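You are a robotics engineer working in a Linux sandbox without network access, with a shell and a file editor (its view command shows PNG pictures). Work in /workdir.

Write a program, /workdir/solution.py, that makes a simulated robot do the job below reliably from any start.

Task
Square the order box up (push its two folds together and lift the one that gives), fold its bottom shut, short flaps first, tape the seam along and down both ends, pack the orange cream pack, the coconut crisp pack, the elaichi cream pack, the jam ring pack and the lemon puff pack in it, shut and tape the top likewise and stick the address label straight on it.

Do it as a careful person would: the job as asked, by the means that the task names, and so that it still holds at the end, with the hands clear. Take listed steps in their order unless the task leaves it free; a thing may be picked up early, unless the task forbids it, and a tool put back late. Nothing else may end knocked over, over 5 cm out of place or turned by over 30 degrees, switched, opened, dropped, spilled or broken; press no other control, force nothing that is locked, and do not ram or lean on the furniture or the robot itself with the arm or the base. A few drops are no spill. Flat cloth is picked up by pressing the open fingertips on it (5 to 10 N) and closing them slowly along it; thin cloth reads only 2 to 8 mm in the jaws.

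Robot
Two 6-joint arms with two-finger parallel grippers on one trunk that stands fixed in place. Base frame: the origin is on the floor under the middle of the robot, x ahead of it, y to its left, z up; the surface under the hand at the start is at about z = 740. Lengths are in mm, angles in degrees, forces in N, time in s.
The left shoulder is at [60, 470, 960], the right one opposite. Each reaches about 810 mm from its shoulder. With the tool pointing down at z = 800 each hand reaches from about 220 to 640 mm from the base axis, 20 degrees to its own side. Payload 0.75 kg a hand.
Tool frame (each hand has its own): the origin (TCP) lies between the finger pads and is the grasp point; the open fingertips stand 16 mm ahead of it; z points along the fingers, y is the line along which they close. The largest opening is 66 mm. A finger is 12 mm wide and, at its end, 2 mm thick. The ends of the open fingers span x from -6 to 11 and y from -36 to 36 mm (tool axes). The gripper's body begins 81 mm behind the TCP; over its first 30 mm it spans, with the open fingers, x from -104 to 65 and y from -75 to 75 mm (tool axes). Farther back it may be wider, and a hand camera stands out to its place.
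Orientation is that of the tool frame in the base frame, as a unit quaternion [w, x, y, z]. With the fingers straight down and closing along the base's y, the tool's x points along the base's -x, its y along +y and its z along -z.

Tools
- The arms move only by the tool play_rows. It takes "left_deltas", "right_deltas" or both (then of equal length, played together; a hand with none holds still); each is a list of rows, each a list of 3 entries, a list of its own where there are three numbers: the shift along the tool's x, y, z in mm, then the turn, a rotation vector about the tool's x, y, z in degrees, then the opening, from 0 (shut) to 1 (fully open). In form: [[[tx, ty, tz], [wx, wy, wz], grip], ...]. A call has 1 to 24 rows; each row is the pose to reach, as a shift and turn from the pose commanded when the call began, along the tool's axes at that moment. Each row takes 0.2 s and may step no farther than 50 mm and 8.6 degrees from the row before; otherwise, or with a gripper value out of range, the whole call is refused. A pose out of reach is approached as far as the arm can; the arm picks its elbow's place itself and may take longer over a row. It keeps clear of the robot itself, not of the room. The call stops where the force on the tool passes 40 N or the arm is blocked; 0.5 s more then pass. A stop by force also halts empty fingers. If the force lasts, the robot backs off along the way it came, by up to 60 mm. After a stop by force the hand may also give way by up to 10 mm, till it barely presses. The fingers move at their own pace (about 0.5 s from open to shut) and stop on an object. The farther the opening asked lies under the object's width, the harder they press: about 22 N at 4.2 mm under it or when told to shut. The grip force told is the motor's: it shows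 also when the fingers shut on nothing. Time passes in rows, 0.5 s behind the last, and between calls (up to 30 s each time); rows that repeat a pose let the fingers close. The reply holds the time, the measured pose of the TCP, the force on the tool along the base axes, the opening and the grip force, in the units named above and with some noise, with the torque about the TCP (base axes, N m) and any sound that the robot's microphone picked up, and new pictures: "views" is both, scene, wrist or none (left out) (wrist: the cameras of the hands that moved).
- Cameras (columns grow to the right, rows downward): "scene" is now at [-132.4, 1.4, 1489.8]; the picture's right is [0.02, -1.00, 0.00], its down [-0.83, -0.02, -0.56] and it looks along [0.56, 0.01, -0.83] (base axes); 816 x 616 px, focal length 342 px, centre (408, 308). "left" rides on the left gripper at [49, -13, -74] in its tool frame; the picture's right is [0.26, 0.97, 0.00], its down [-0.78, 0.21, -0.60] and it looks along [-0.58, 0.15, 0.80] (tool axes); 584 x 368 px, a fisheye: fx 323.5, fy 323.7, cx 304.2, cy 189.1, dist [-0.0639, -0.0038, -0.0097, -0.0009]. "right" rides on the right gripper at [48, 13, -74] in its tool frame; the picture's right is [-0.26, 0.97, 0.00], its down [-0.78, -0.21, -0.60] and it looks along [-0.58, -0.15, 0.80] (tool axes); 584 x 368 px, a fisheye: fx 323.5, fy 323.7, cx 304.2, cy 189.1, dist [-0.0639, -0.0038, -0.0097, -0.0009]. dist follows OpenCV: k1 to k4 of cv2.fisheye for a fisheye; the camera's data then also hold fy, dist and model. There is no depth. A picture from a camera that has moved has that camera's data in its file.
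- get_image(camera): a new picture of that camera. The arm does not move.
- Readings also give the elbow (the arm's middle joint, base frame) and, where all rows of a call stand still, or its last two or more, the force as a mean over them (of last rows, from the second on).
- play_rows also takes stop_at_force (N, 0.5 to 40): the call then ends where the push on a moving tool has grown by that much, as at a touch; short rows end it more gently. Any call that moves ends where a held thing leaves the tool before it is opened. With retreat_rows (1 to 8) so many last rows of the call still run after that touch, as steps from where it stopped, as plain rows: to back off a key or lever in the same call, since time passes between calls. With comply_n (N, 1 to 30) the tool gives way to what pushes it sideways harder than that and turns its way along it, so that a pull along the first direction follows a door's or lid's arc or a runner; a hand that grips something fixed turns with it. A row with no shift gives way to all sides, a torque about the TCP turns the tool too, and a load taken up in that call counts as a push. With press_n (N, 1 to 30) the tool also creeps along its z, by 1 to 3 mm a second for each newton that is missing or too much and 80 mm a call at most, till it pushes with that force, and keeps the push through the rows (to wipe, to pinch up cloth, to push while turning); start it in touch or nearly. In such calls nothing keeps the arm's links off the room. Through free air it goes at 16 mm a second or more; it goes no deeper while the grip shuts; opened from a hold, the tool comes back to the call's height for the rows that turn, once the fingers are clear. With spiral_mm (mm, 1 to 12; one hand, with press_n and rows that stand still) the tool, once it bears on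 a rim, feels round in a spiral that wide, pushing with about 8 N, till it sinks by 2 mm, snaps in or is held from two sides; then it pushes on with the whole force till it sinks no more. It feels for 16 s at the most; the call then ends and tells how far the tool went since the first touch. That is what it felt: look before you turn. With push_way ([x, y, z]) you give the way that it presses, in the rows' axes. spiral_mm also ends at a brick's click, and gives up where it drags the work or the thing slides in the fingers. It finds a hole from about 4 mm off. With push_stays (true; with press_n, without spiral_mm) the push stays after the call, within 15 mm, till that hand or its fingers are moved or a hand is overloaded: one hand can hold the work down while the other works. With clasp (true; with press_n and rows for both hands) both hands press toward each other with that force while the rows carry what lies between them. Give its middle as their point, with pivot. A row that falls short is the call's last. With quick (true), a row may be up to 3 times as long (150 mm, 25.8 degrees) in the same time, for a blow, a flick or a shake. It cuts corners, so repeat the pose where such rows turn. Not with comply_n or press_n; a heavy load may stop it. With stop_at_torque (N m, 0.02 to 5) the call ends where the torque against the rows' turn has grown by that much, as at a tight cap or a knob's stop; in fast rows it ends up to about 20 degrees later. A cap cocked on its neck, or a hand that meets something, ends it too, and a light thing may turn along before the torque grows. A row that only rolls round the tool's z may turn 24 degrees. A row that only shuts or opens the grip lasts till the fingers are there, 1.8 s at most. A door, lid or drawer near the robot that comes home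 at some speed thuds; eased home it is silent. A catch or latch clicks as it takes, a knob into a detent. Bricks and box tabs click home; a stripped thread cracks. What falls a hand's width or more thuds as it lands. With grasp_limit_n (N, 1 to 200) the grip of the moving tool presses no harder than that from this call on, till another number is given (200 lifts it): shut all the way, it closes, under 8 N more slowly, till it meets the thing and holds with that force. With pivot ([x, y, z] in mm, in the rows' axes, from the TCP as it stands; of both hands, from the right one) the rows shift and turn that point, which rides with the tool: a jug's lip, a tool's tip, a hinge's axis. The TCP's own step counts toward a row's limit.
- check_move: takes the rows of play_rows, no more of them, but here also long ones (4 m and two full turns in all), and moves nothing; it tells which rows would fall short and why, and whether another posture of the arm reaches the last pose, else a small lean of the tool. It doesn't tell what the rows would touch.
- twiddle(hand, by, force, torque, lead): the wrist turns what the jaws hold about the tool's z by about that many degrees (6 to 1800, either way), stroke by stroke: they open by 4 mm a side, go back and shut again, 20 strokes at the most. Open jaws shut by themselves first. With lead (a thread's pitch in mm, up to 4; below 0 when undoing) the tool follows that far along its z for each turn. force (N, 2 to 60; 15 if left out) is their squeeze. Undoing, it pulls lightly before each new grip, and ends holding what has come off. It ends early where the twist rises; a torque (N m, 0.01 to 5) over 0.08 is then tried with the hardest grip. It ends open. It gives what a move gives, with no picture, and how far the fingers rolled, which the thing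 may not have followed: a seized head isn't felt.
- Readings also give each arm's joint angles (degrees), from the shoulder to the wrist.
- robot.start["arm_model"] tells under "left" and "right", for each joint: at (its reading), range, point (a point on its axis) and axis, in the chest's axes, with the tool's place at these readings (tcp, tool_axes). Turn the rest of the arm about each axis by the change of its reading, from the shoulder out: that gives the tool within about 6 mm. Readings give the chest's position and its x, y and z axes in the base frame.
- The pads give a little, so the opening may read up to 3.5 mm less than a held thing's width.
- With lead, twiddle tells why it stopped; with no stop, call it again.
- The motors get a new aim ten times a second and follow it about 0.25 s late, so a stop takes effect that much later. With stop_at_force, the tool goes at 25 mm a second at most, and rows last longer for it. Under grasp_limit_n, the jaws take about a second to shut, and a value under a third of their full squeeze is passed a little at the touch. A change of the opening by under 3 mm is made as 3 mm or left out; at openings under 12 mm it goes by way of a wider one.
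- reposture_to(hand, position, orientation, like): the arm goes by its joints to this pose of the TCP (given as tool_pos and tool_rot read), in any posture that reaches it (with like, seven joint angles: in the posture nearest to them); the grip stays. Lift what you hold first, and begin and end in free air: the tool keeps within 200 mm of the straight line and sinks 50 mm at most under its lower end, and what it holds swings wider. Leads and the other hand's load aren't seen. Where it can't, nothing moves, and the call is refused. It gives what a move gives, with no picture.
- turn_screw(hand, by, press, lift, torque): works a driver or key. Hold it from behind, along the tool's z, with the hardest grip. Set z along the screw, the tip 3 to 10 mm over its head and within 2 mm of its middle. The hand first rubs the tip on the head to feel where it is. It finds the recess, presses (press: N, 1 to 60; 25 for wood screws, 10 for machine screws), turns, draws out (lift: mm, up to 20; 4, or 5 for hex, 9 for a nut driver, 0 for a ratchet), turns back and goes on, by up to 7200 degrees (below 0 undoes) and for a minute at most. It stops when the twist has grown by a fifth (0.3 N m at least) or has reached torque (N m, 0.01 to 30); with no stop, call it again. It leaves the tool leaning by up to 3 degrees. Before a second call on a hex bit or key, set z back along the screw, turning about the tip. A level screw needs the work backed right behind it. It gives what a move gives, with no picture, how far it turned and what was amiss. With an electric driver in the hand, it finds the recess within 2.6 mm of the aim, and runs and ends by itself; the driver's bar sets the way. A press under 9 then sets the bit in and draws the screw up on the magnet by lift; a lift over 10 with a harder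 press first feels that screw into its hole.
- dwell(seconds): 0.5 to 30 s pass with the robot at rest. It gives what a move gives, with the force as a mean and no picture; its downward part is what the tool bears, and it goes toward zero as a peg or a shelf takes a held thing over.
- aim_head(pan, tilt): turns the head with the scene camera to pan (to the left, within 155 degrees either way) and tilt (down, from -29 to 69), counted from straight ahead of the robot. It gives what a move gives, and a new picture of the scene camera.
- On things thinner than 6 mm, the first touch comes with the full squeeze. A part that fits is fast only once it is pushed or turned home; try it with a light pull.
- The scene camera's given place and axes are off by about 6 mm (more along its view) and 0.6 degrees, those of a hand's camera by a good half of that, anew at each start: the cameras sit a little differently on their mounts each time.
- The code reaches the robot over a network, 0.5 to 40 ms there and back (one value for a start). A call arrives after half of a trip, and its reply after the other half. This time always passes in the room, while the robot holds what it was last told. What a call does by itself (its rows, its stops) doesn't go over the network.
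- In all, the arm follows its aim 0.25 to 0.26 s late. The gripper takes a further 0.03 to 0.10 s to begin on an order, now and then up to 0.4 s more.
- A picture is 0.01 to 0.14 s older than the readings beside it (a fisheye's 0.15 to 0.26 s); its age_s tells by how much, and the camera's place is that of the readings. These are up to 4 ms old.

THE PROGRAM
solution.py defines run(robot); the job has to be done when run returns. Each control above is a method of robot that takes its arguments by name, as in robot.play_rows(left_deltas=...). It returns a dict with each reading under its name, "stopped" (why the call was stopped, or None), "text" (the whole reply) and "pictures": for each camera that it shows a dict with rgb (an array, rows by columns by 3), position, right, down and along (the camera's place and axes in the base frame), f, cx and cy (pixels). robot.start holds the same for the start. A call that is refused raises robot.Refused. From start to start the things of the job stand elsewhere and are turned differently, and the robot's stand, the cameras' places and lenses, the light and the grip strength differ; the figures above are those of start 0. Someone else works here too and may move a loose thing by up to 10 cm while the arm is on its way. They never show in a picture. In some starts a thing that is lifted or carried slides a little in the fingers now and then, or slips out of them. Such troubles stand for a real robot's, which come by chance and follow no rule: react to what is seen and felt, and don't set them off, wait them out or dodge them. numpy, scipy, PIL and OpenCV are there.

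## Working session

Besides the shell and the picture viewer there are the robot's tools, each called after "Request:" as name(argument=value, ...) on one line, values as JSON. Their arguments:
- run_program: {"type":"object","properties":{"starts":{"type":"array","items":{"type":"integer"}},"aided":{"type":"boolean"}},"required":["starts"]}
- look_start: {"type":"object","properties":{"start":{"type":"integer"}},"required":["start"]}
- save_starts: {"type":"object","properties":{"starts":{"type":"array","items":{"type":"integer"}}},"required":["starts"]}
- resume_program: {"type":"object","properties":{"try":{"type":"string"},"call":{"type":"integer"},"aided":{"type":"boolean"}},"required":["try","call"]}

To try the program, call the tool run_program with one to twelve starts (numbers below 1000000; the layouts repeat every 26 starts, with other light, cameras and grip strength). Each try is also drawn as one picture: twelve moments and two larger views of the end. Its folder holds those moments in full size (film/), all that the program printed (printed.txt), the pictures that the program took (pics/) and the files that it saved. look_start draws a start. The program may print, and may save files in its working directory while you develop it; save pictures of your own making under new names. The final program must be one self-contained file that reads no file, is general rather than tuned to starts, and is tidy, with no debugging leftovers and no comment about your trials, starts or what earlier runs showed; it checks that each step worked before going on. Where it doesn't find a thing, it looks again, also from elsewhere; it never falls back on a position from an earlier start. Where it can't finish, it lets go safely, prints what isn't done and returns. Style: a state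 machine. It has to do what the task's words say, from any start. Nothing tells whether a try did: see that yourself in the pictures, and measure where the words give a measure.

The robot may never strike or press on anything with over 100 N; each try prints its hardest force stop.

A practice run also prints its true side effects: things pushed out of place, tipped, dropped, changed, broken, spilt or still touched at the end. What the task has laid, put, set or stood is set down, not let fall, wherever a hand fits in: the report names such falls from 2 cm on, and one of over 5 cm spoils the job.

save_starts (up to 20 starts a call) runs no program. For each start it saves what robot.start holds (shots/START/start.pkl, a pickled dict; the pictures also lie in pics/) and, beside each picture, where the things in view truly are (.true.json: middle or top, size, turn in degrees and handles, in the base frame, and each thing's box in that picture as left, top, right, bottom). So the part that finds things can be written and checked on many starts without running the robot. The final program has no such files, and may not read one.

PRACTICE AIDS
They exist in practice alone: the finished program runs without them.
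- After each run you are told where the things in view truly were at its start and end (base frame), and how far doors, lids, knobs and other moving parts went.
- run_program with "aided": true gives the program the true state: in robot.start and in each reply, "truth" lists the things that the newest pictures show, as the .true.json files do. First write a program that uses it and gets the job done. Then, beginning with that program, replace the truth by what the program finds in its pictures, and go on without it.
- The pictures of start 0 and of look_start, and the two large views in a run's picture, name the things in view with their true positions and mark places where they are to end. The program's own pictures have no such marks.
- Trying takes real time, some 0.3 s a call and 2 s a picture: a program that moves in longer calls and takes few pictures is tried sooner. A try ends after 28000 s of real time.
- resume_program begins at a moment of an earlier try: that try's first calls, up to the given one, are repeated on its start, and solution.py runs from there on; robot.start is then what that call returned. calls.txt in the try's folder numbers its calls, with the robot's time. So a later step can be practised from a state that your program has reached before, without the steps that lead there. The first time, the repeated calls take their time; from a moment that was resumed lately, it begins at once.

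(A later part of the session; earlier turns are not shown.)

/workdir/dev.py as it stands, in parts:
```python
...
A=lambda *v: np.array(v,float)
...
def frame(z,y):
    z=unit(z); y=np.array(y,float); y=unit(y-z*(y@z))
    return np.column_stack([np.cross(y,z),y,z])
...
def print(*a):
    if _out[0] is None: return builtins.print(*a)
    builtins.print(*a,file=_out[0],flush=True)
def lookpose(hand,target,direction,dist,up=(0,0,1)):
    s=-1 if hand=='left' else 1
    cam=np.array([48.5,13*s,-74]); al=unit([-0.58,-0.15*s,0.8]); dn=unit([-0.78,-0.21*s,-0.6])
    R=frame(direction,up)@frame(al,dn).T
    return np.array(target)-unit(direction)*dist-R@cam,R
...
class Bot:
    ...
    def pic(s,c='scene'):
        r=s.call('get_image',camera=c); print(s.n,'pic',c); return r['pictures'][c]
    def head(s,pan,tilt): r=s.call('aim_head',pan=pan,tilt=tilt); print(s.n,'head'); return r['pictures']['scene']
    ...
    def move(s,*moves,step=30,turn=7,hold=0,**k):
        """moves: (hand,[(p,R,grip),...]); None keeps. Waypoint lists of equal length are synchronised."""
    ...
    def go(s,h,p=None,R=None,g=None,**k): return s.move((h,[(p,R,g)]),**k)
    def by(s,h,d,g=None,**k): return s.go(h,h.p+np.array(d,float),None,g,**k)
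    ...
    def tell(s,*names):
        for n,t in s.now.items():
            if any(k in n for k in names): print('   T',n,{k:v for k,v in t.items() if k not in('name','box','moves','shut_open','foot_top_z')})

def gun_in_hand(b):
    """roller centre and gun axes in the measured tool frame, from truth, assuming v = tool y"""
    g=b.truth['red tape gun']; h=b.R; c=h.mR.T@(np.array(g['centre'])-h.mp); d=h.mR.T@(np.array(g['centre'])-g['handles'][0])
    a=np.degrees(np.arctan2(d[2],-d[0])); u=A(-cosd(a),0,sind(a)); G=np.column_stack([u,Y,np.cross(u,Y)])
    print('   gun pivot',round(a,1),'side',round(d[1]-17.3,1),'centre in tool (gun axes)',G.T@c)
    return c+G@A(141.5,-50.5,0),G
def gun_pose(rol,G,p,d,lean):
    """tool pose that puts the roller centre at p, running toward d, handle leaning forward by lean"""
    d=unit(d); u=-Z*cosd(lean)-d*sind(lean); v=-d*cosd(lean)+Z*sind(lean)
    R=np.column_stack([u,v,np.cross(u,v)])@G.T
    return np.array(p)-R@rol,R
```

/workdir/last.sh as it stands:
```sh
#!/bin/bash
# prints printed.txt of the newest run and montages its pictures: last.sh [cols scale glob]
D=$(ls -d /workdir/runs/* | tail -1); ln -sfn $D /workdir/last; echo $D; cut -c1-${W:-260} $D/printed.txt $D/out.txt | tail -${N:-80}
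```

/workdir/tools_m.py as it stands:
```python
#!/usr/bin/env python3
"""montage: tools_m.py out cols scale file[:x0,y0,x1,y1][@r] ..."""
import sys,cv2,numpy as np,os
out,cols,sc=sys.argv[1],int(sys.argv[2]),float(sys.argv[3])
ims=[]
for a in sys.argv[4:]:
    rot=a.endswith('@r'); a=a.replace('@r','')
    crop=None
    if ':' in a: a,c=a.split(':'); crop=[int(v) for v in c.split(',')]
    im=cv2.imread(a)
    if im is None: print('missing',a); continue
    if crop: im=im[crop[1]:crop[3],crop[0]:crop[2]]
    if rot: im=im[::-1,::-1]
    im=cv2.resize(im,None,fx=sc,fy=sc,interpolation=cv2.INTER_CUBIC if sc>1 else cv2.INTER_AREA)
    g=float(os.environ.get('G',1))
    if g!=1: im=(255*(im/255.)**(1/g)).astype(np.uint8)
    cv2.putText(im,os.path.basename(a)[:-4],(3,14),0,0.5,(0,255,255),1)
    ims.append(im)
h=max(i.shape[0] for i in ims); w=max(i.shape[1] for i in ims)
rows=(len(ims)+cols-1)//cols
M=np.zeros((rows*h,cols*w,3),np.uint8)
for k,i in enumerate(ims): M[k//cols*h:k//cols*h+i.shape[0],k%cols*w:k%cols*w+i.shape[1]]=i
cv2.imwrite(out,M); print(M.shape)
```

View /workdir/tmp/m.png

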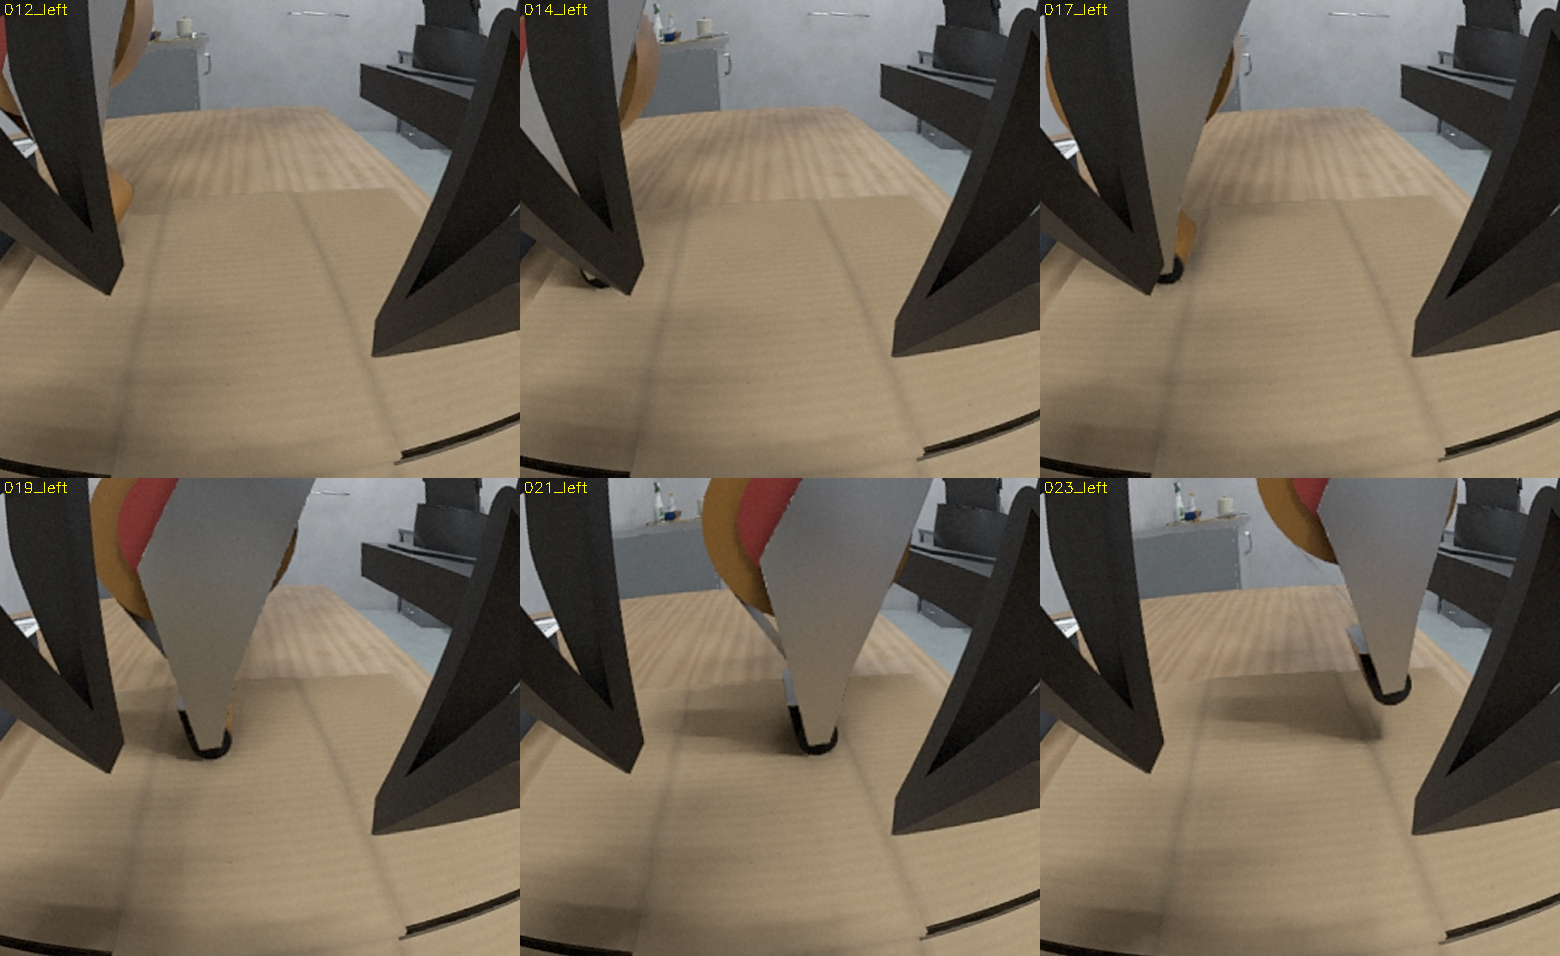

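```bash
cd /workdir; cat > solution.py <<'E'
import sys; sys.path.insert(0,'/workdir')
from dev import *
def run(robot):
    b=Bot(robot,('008_start5',11)); L,R=b.L,b.R
    b.pic(); rol,G=gun_in_hand(b); d=-X
    b.go(L,*lookpose('left',A(420,-100,770),A(0,-1,-0.7),300,Z))
    for y,lean,x0,x1,dz in((-60,50,480,380,-8),(-120,0,470,370,-20),(-180,-30,440,360,-8),(-60,10,330,450,-8)):
        print('pass',y,lean)
        t=gun_pose(rol,G,A(x0,y,800),d,lean); b.go(R,*t)
        b.go(R,*gun_pose(rol,G,A(x0,y,762+dz),d,lean),step=8,hold=5)
        b.by(R,X*(x1-x0),step=6,hold=2); b.pic('left'); b.tell('gun','back wall'); gun_in_hand(b)
        b.by(R,Z*60,step=8)
    b.by(R,A(0,-100,60)); b.pic('left'); b.pic()
E

```

```text
(no output)
```

Request:
resume_program(try="008_start5", call=11, aided=true)

```text
start 5: the program ran to its end; ended at 64 s after 25 calls; force stops 0; side effects: order gun is still touched; picture: runs/009_start5/film.png
truly, at the start (base frame, mm): order box middle [420.0, 103.0, 742.0], turned -90.0 degrees; orange cream pack middle [312.0, 358.0, 766.0], turned -85.0 degrees; order box inside top [373.0, 103.0, 833.0], turned -90.0 degrees; coconut crisp pack middle [375.0, 368.0, 766.0], turned -88.0 degrees; elaichi cream pack middle [439.0, 366.0, 766.0], turned -84.0 degrees; jam ring pack middle [503.0, 376.0, 766.0], turned -87.0 degrees; lemon puff pack middle [567.0, 375.0, 766.0], turned -85.0 degrees; address label middle [637.0, -190.0, 815.0], turned -90.0 degrees; order box back bottom flap middle [322.0, -78.0, 752.0], turned to 0.0 degrees (shut 90.0, open 0.0); order box back wall middle [421.0, -77.0, 752.0], turned to 178.0 degrees (shut 90.0, open 0.0); order box front bottom flap middle [321.0, 102.0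, 742.0], turned to 0.0 degrees (shut 90.0, open 0.0); order box left bottom flap middle [325.0, 142.0, 749.0], turned to 0.0 degrees (shut 90.0, open 0.0); order box left wall middle [420.0, 143.0, 749.0], turned to 2.0 degrees (shut 90.0, open 0.0); order box back top flap middle [520.0, -76.0, 752.0], turned to 0.0 degrees (shut 90.0, open 0.0); order box front top flap middle [519.0, 104.0, 742.0], turned to 0.0 degrees (shut 90.0, open 0.0); order tray middle [439.0, 369.0, 746.0], turned -86.0 degrees
truly, at the end (base frame, mm): orange cream pack middle [312.0, 358.0, 766.0], turned -85.0 degrees; order box inside top [373.0, 99.0, 838.0], turned -90.0 degrees; coconut crisp pack middle [375.0, 368.0, 766.0], turned -88.0 degrees; elaichi cream pack middle [439.0, 366.0, 766.0], turned -84.0 degrees; jam ring pack middle [503.0, 376.0, 766.0], turned -87.0 degrees; lemon puff pack middle [567.0, 375.0, 766.0], turned -85.0 degrees; address label middle [637.0, -190.0, 815.0], turned -90.0 degrees; red tape gun middle [450.0, -53.0, 881.0], turned -68.0 degrees; order box left wall middle [420.0, 143.0, 755.0], turned to 2.0 degrees (shut 90.0, open 0.0); order box left top flap middle [515.0, 143.0, 755.0], turned to 0.0 degrees (shut 90.0, open 0.0); order box front top flap middle [519.0, 103.0, 746.0], turned to 0.0 degrees (shut 90.0, open 0.0); order box back wall middle [421.0, -77.0, 750.0], turned to 178.0 degrees (shut 90.0, open 0.0); order box left bottom flap middle [325.0, 142.0, 755.0], turned to 0.0 degrees (shut 90.0, open 0.0); order box front bottom flap middle [321.0, 102.0, 746.0], turned to -0.0 degrees (shut 90.0, open 0.0); order box back bottom flap middle [322.0, -78.0, 750.0], turned to 0.0 degrees (shut 90.0, open 0.0); order box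 back top flap middle [520.0, -77.0, 750.0], turned to 0.3 degrees (shut 90.0, open 0.0)
truly, parts that move: order box back bottom flap turns from 90 (shut) to 0 (open) degrees: 0 at the start, 0 to 0 on the way, 0 at the end; order box back wall turns from 90 (shut) to 0 (open) degrees: 178 at the start, 178 to 178 on the way, 178 at the end; order box front bottom flap turns from 90 (shut) to 0 (open) degrees: 0 at the start, 0 to 0 on the way, -0 at the end; order box left bottom flap turns from 90 (shut) to 0 (open) degrees: 0 at the start, 0 to 0 on the way, 0 at the end; order box left wall turns from 90 (shut) to 0 (open) degrees: 2 at the start, 2 to 2 on the way, 2 at the end; order box back top flap turns from 90 (shut) to 0 (open) degrees: 0 at the start, 0 to 0.4 on the way, 0.3 at the end; order box front top flap turns from 90 (shut) to 0 (open) degrees: 0 at the start, 0 to 0 on the way, 0 at the end; order box left top flap turns from 90 (shut) to 0 (open) degrees: 0 at the start, 0 to 0 on the way, 0 at the end
```

```bash
cd /workdir; ./last.sh | grep -v "pic\|   T"; G=1.3 ./tools_m.py tmp/m.png 3 1.1 $(ls last/p/*left.png | grep -v 011_ | sed 's/$/:90,0,490,368@r/')
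```

```text
/workdir/runs/009_start5
   gun pivot 41.3 side 5.0 centre in tool (gun axes) [50.7 25.  13.4]
13 t21.6 L m[416.7  80.7 865.1] e[ -3.8   5.7 -22.3] er[1.6 2.2 0.2] F[-0.1  0.7 -0.9] o66.0 q[ 42  34  80  16  58 -69]  
pass -60 50
14 t23.4 R m[348.3 -48.8 929.4] e[ -0.8  -2.2 -13.7] er[-0.9  2.9 -0.1] F[ 1.1  1.  -4.5] o21.8 q[ 55  13 123 174  19 -51]  
15 t26.1 R m[349.8 -46.5 899.1] e[0.7 0.1 2. ] er[-0.6 -1.1  1.6] F[-0.6  0.7  3.4] o21.8 q[ 55  19 124 176  28 -56]  
16 t26.8 R m[349.7 -46.6 899. ] e[100.6  -0.    1.9] er[-0.6 -1.1  1.6] F[-0.3  0.4  3.4] o21.8 q[ 55  19 124 176  28 -56]  {'right hand out of reach, approached as far as the arm can': 'row 1 (row 1: joint 4 at its end (1 is at the shoulder); short by 8.0 mm 
   gun pivot 38.3 side 6.9 centre in tool (gun axes) [58.  29.2 14.9]
18 t28.9 R m[346.4 -54.  927.7] e[ 97.3  -7.4 -29.4] er[-2.3  3.7 -0.1] F[ 0.   0.5 -7.7] o21.8 q[ 55  12 124 173  17 -51]  
pass -120 0
19 t31.8 R m[ 596.8 -104.9  971.9] e[101.3   1.7 -20.3] er[-1.   2.1  0.7] F[-4.5 -1.5 -3.8] o21.8 q[ 22  60  22  45  82 112]  
20 t34.9 R m[576.2 -71.6 944.4] e[80.7 35.  10.2] er[2.  2.  2.8] F[-2.6  5.8 12.5] o21.8 q[ 25  56  35  49  74 105]  
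21 t39.2 R m[ 504.5 -106.6  937.1] e[109.   -0.    2.9] er[ 1.1  0.6 -0.3] F[6.4 3.  9.7] o22.1 q[25 33 79 55 57 89]  
   gun pivot 25.6 side -10.2 centre in tool (gun axes) [47.  15.1 13.9]
23 t41.3 R m[ 497.5 -110.3  958.7] e[102.   -3.7 -35.5] er[-2.   3.7  0.5] F[ 1.1  0.1 -6.5] o21.8 q[26 32 75 50 63 97]  
pass -180 -30
24 t42.7 R m[ 583.3 -139.1  956.1] e[25.1 27.5  2.4] er[ -1.1 -13.3   0.9] F[-2.4 -1.2 -3.4] o21.8 q[ 18  65  16  50  94 121]  {'right hand out of reach, approached as far as the arm can': 'row 4 (row 4: the arm is stretched; short by 27.0 mm and 5.0 degrees)'
25 t45.5 R m[ 578.1 -111.8  949.1] e[19.9 54.8 41.4] er[  3.  -14.4   2.2] F[-2.7  4.5 18.4] o22.1 q[ 20  68  12  53  92 120]  
26 t49.2 R m[ 517.4 -140.1  893.7] e[ 39.2  26.5 -14. ] er[ -0.8 -10.3  -1.6] F[6.4 1.6 3.7] o23.3 q[ 20  44  68  54  73 101]  
   gun pivot 19.9 side -18.3 centre in tool (gun axes) [44.2  7.9 15.5]
28 t51.3 R m[ 500.8 -140.8  936.2] e[ 22.6  25.8 -31.5] er[ -1.1 -12.1   1.1] F[ 5.4  1.9 -5.5] o22.1 q[ 21  38  70  52  75 102]  
pass -60 10
29 t53.5 R m[340.8 -21.  932.3] e[ 19.1  25.6 -61.4] er[ -1.3 -12.4   0.8] F[ 2.2  2.8 -2.4] o21.8 q[ 52  15 110  73  16  66]  
30 t56.2 R m[350.8 -19.5 903.2] e[ 29.1  27.1 -44.5] er[ -0.2 -14.3   1. ] F[-0.2  0.2  1.7] o21.8 q[ 52  20 111  98  16  38]  
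31 t61.1 R m[428.1   0.8 909.7] e[-13.6  47.4 -38. ] er[ -2.5 -16.    9.3] F[-12.7  -3.7  -8.4] o21.6 q[44 31 90 61 28 66]  
   gun pivot 5.1 side 2.8 centre in tool (gun axes) [47.7 23.4 15.3]
33 t63.3 R m[422.4  -4.3 908. ] e[-19.3  42.3 -99.7] er[ -6.1 -10.6   7.9] F[  0.    7.7 -12.9] o21.6 q[44 30 88 49 32 81]  
34 t64.2 R m[423.3 -19.9 895.3] e[0. 0. 0.] er[0. 0. 0.] F[  4.7   3.2 -11.9] o20.2 q[43 30 90 49 33 82] stopped in row 3 (right hand): the arm was blocked; the commanded pose is now the measured one {'stopped in row 3 (right hand)': 'the arm was blocked; the 
(810, 1320, 3)
```

View /workdir/tmp/m.png

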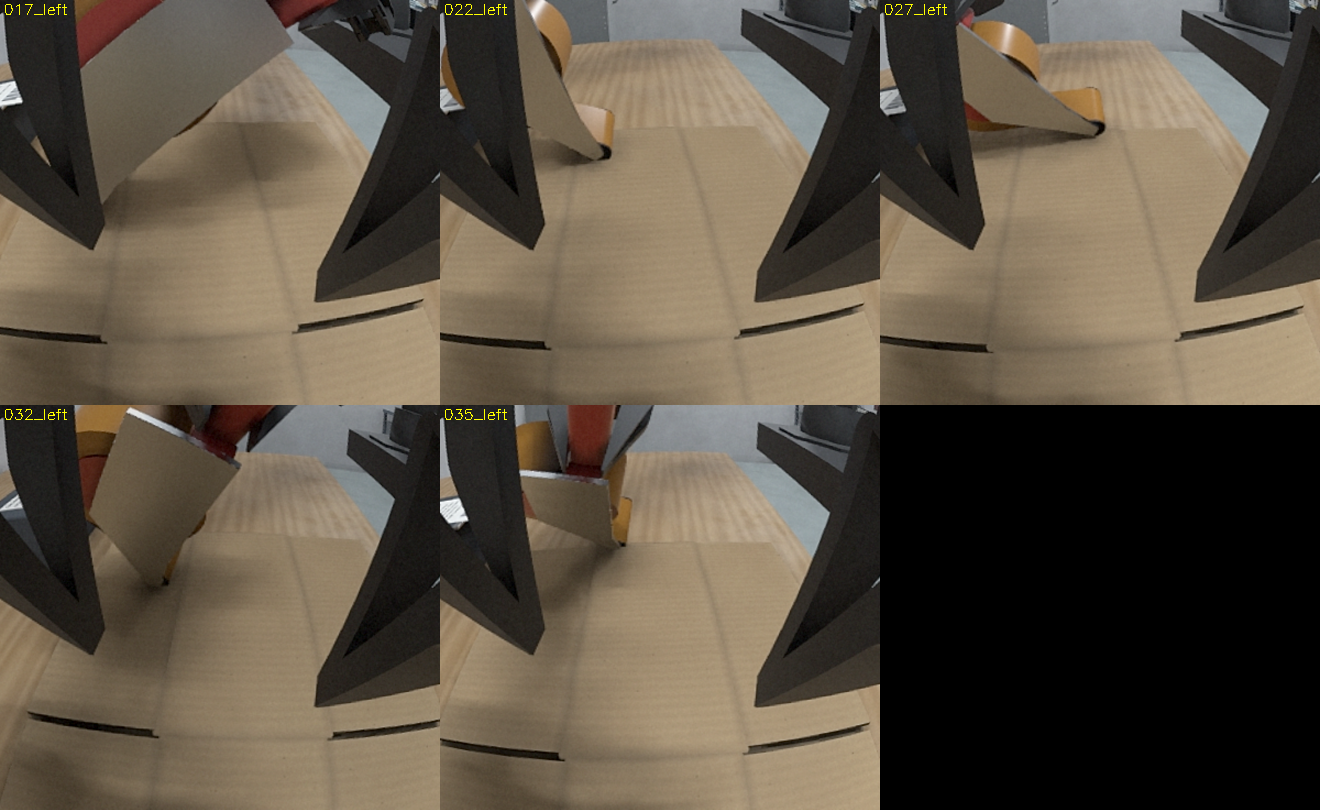

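```bash
cd /workdir
cat > solution.py <<'E'
import sys; sys.path.insert(0,'/workdir')
from dev import *
def run(robot):
    b=Bot(robot); L,R=b.L,b.R
    b.move((R,[(A(250,-480,1020),frame(-Z,Y))]),(L,[(A(250,520,1040),frame(-Z,Y))]),step=45)
    b.head(0,52)
E

```

```text
(no output)
```

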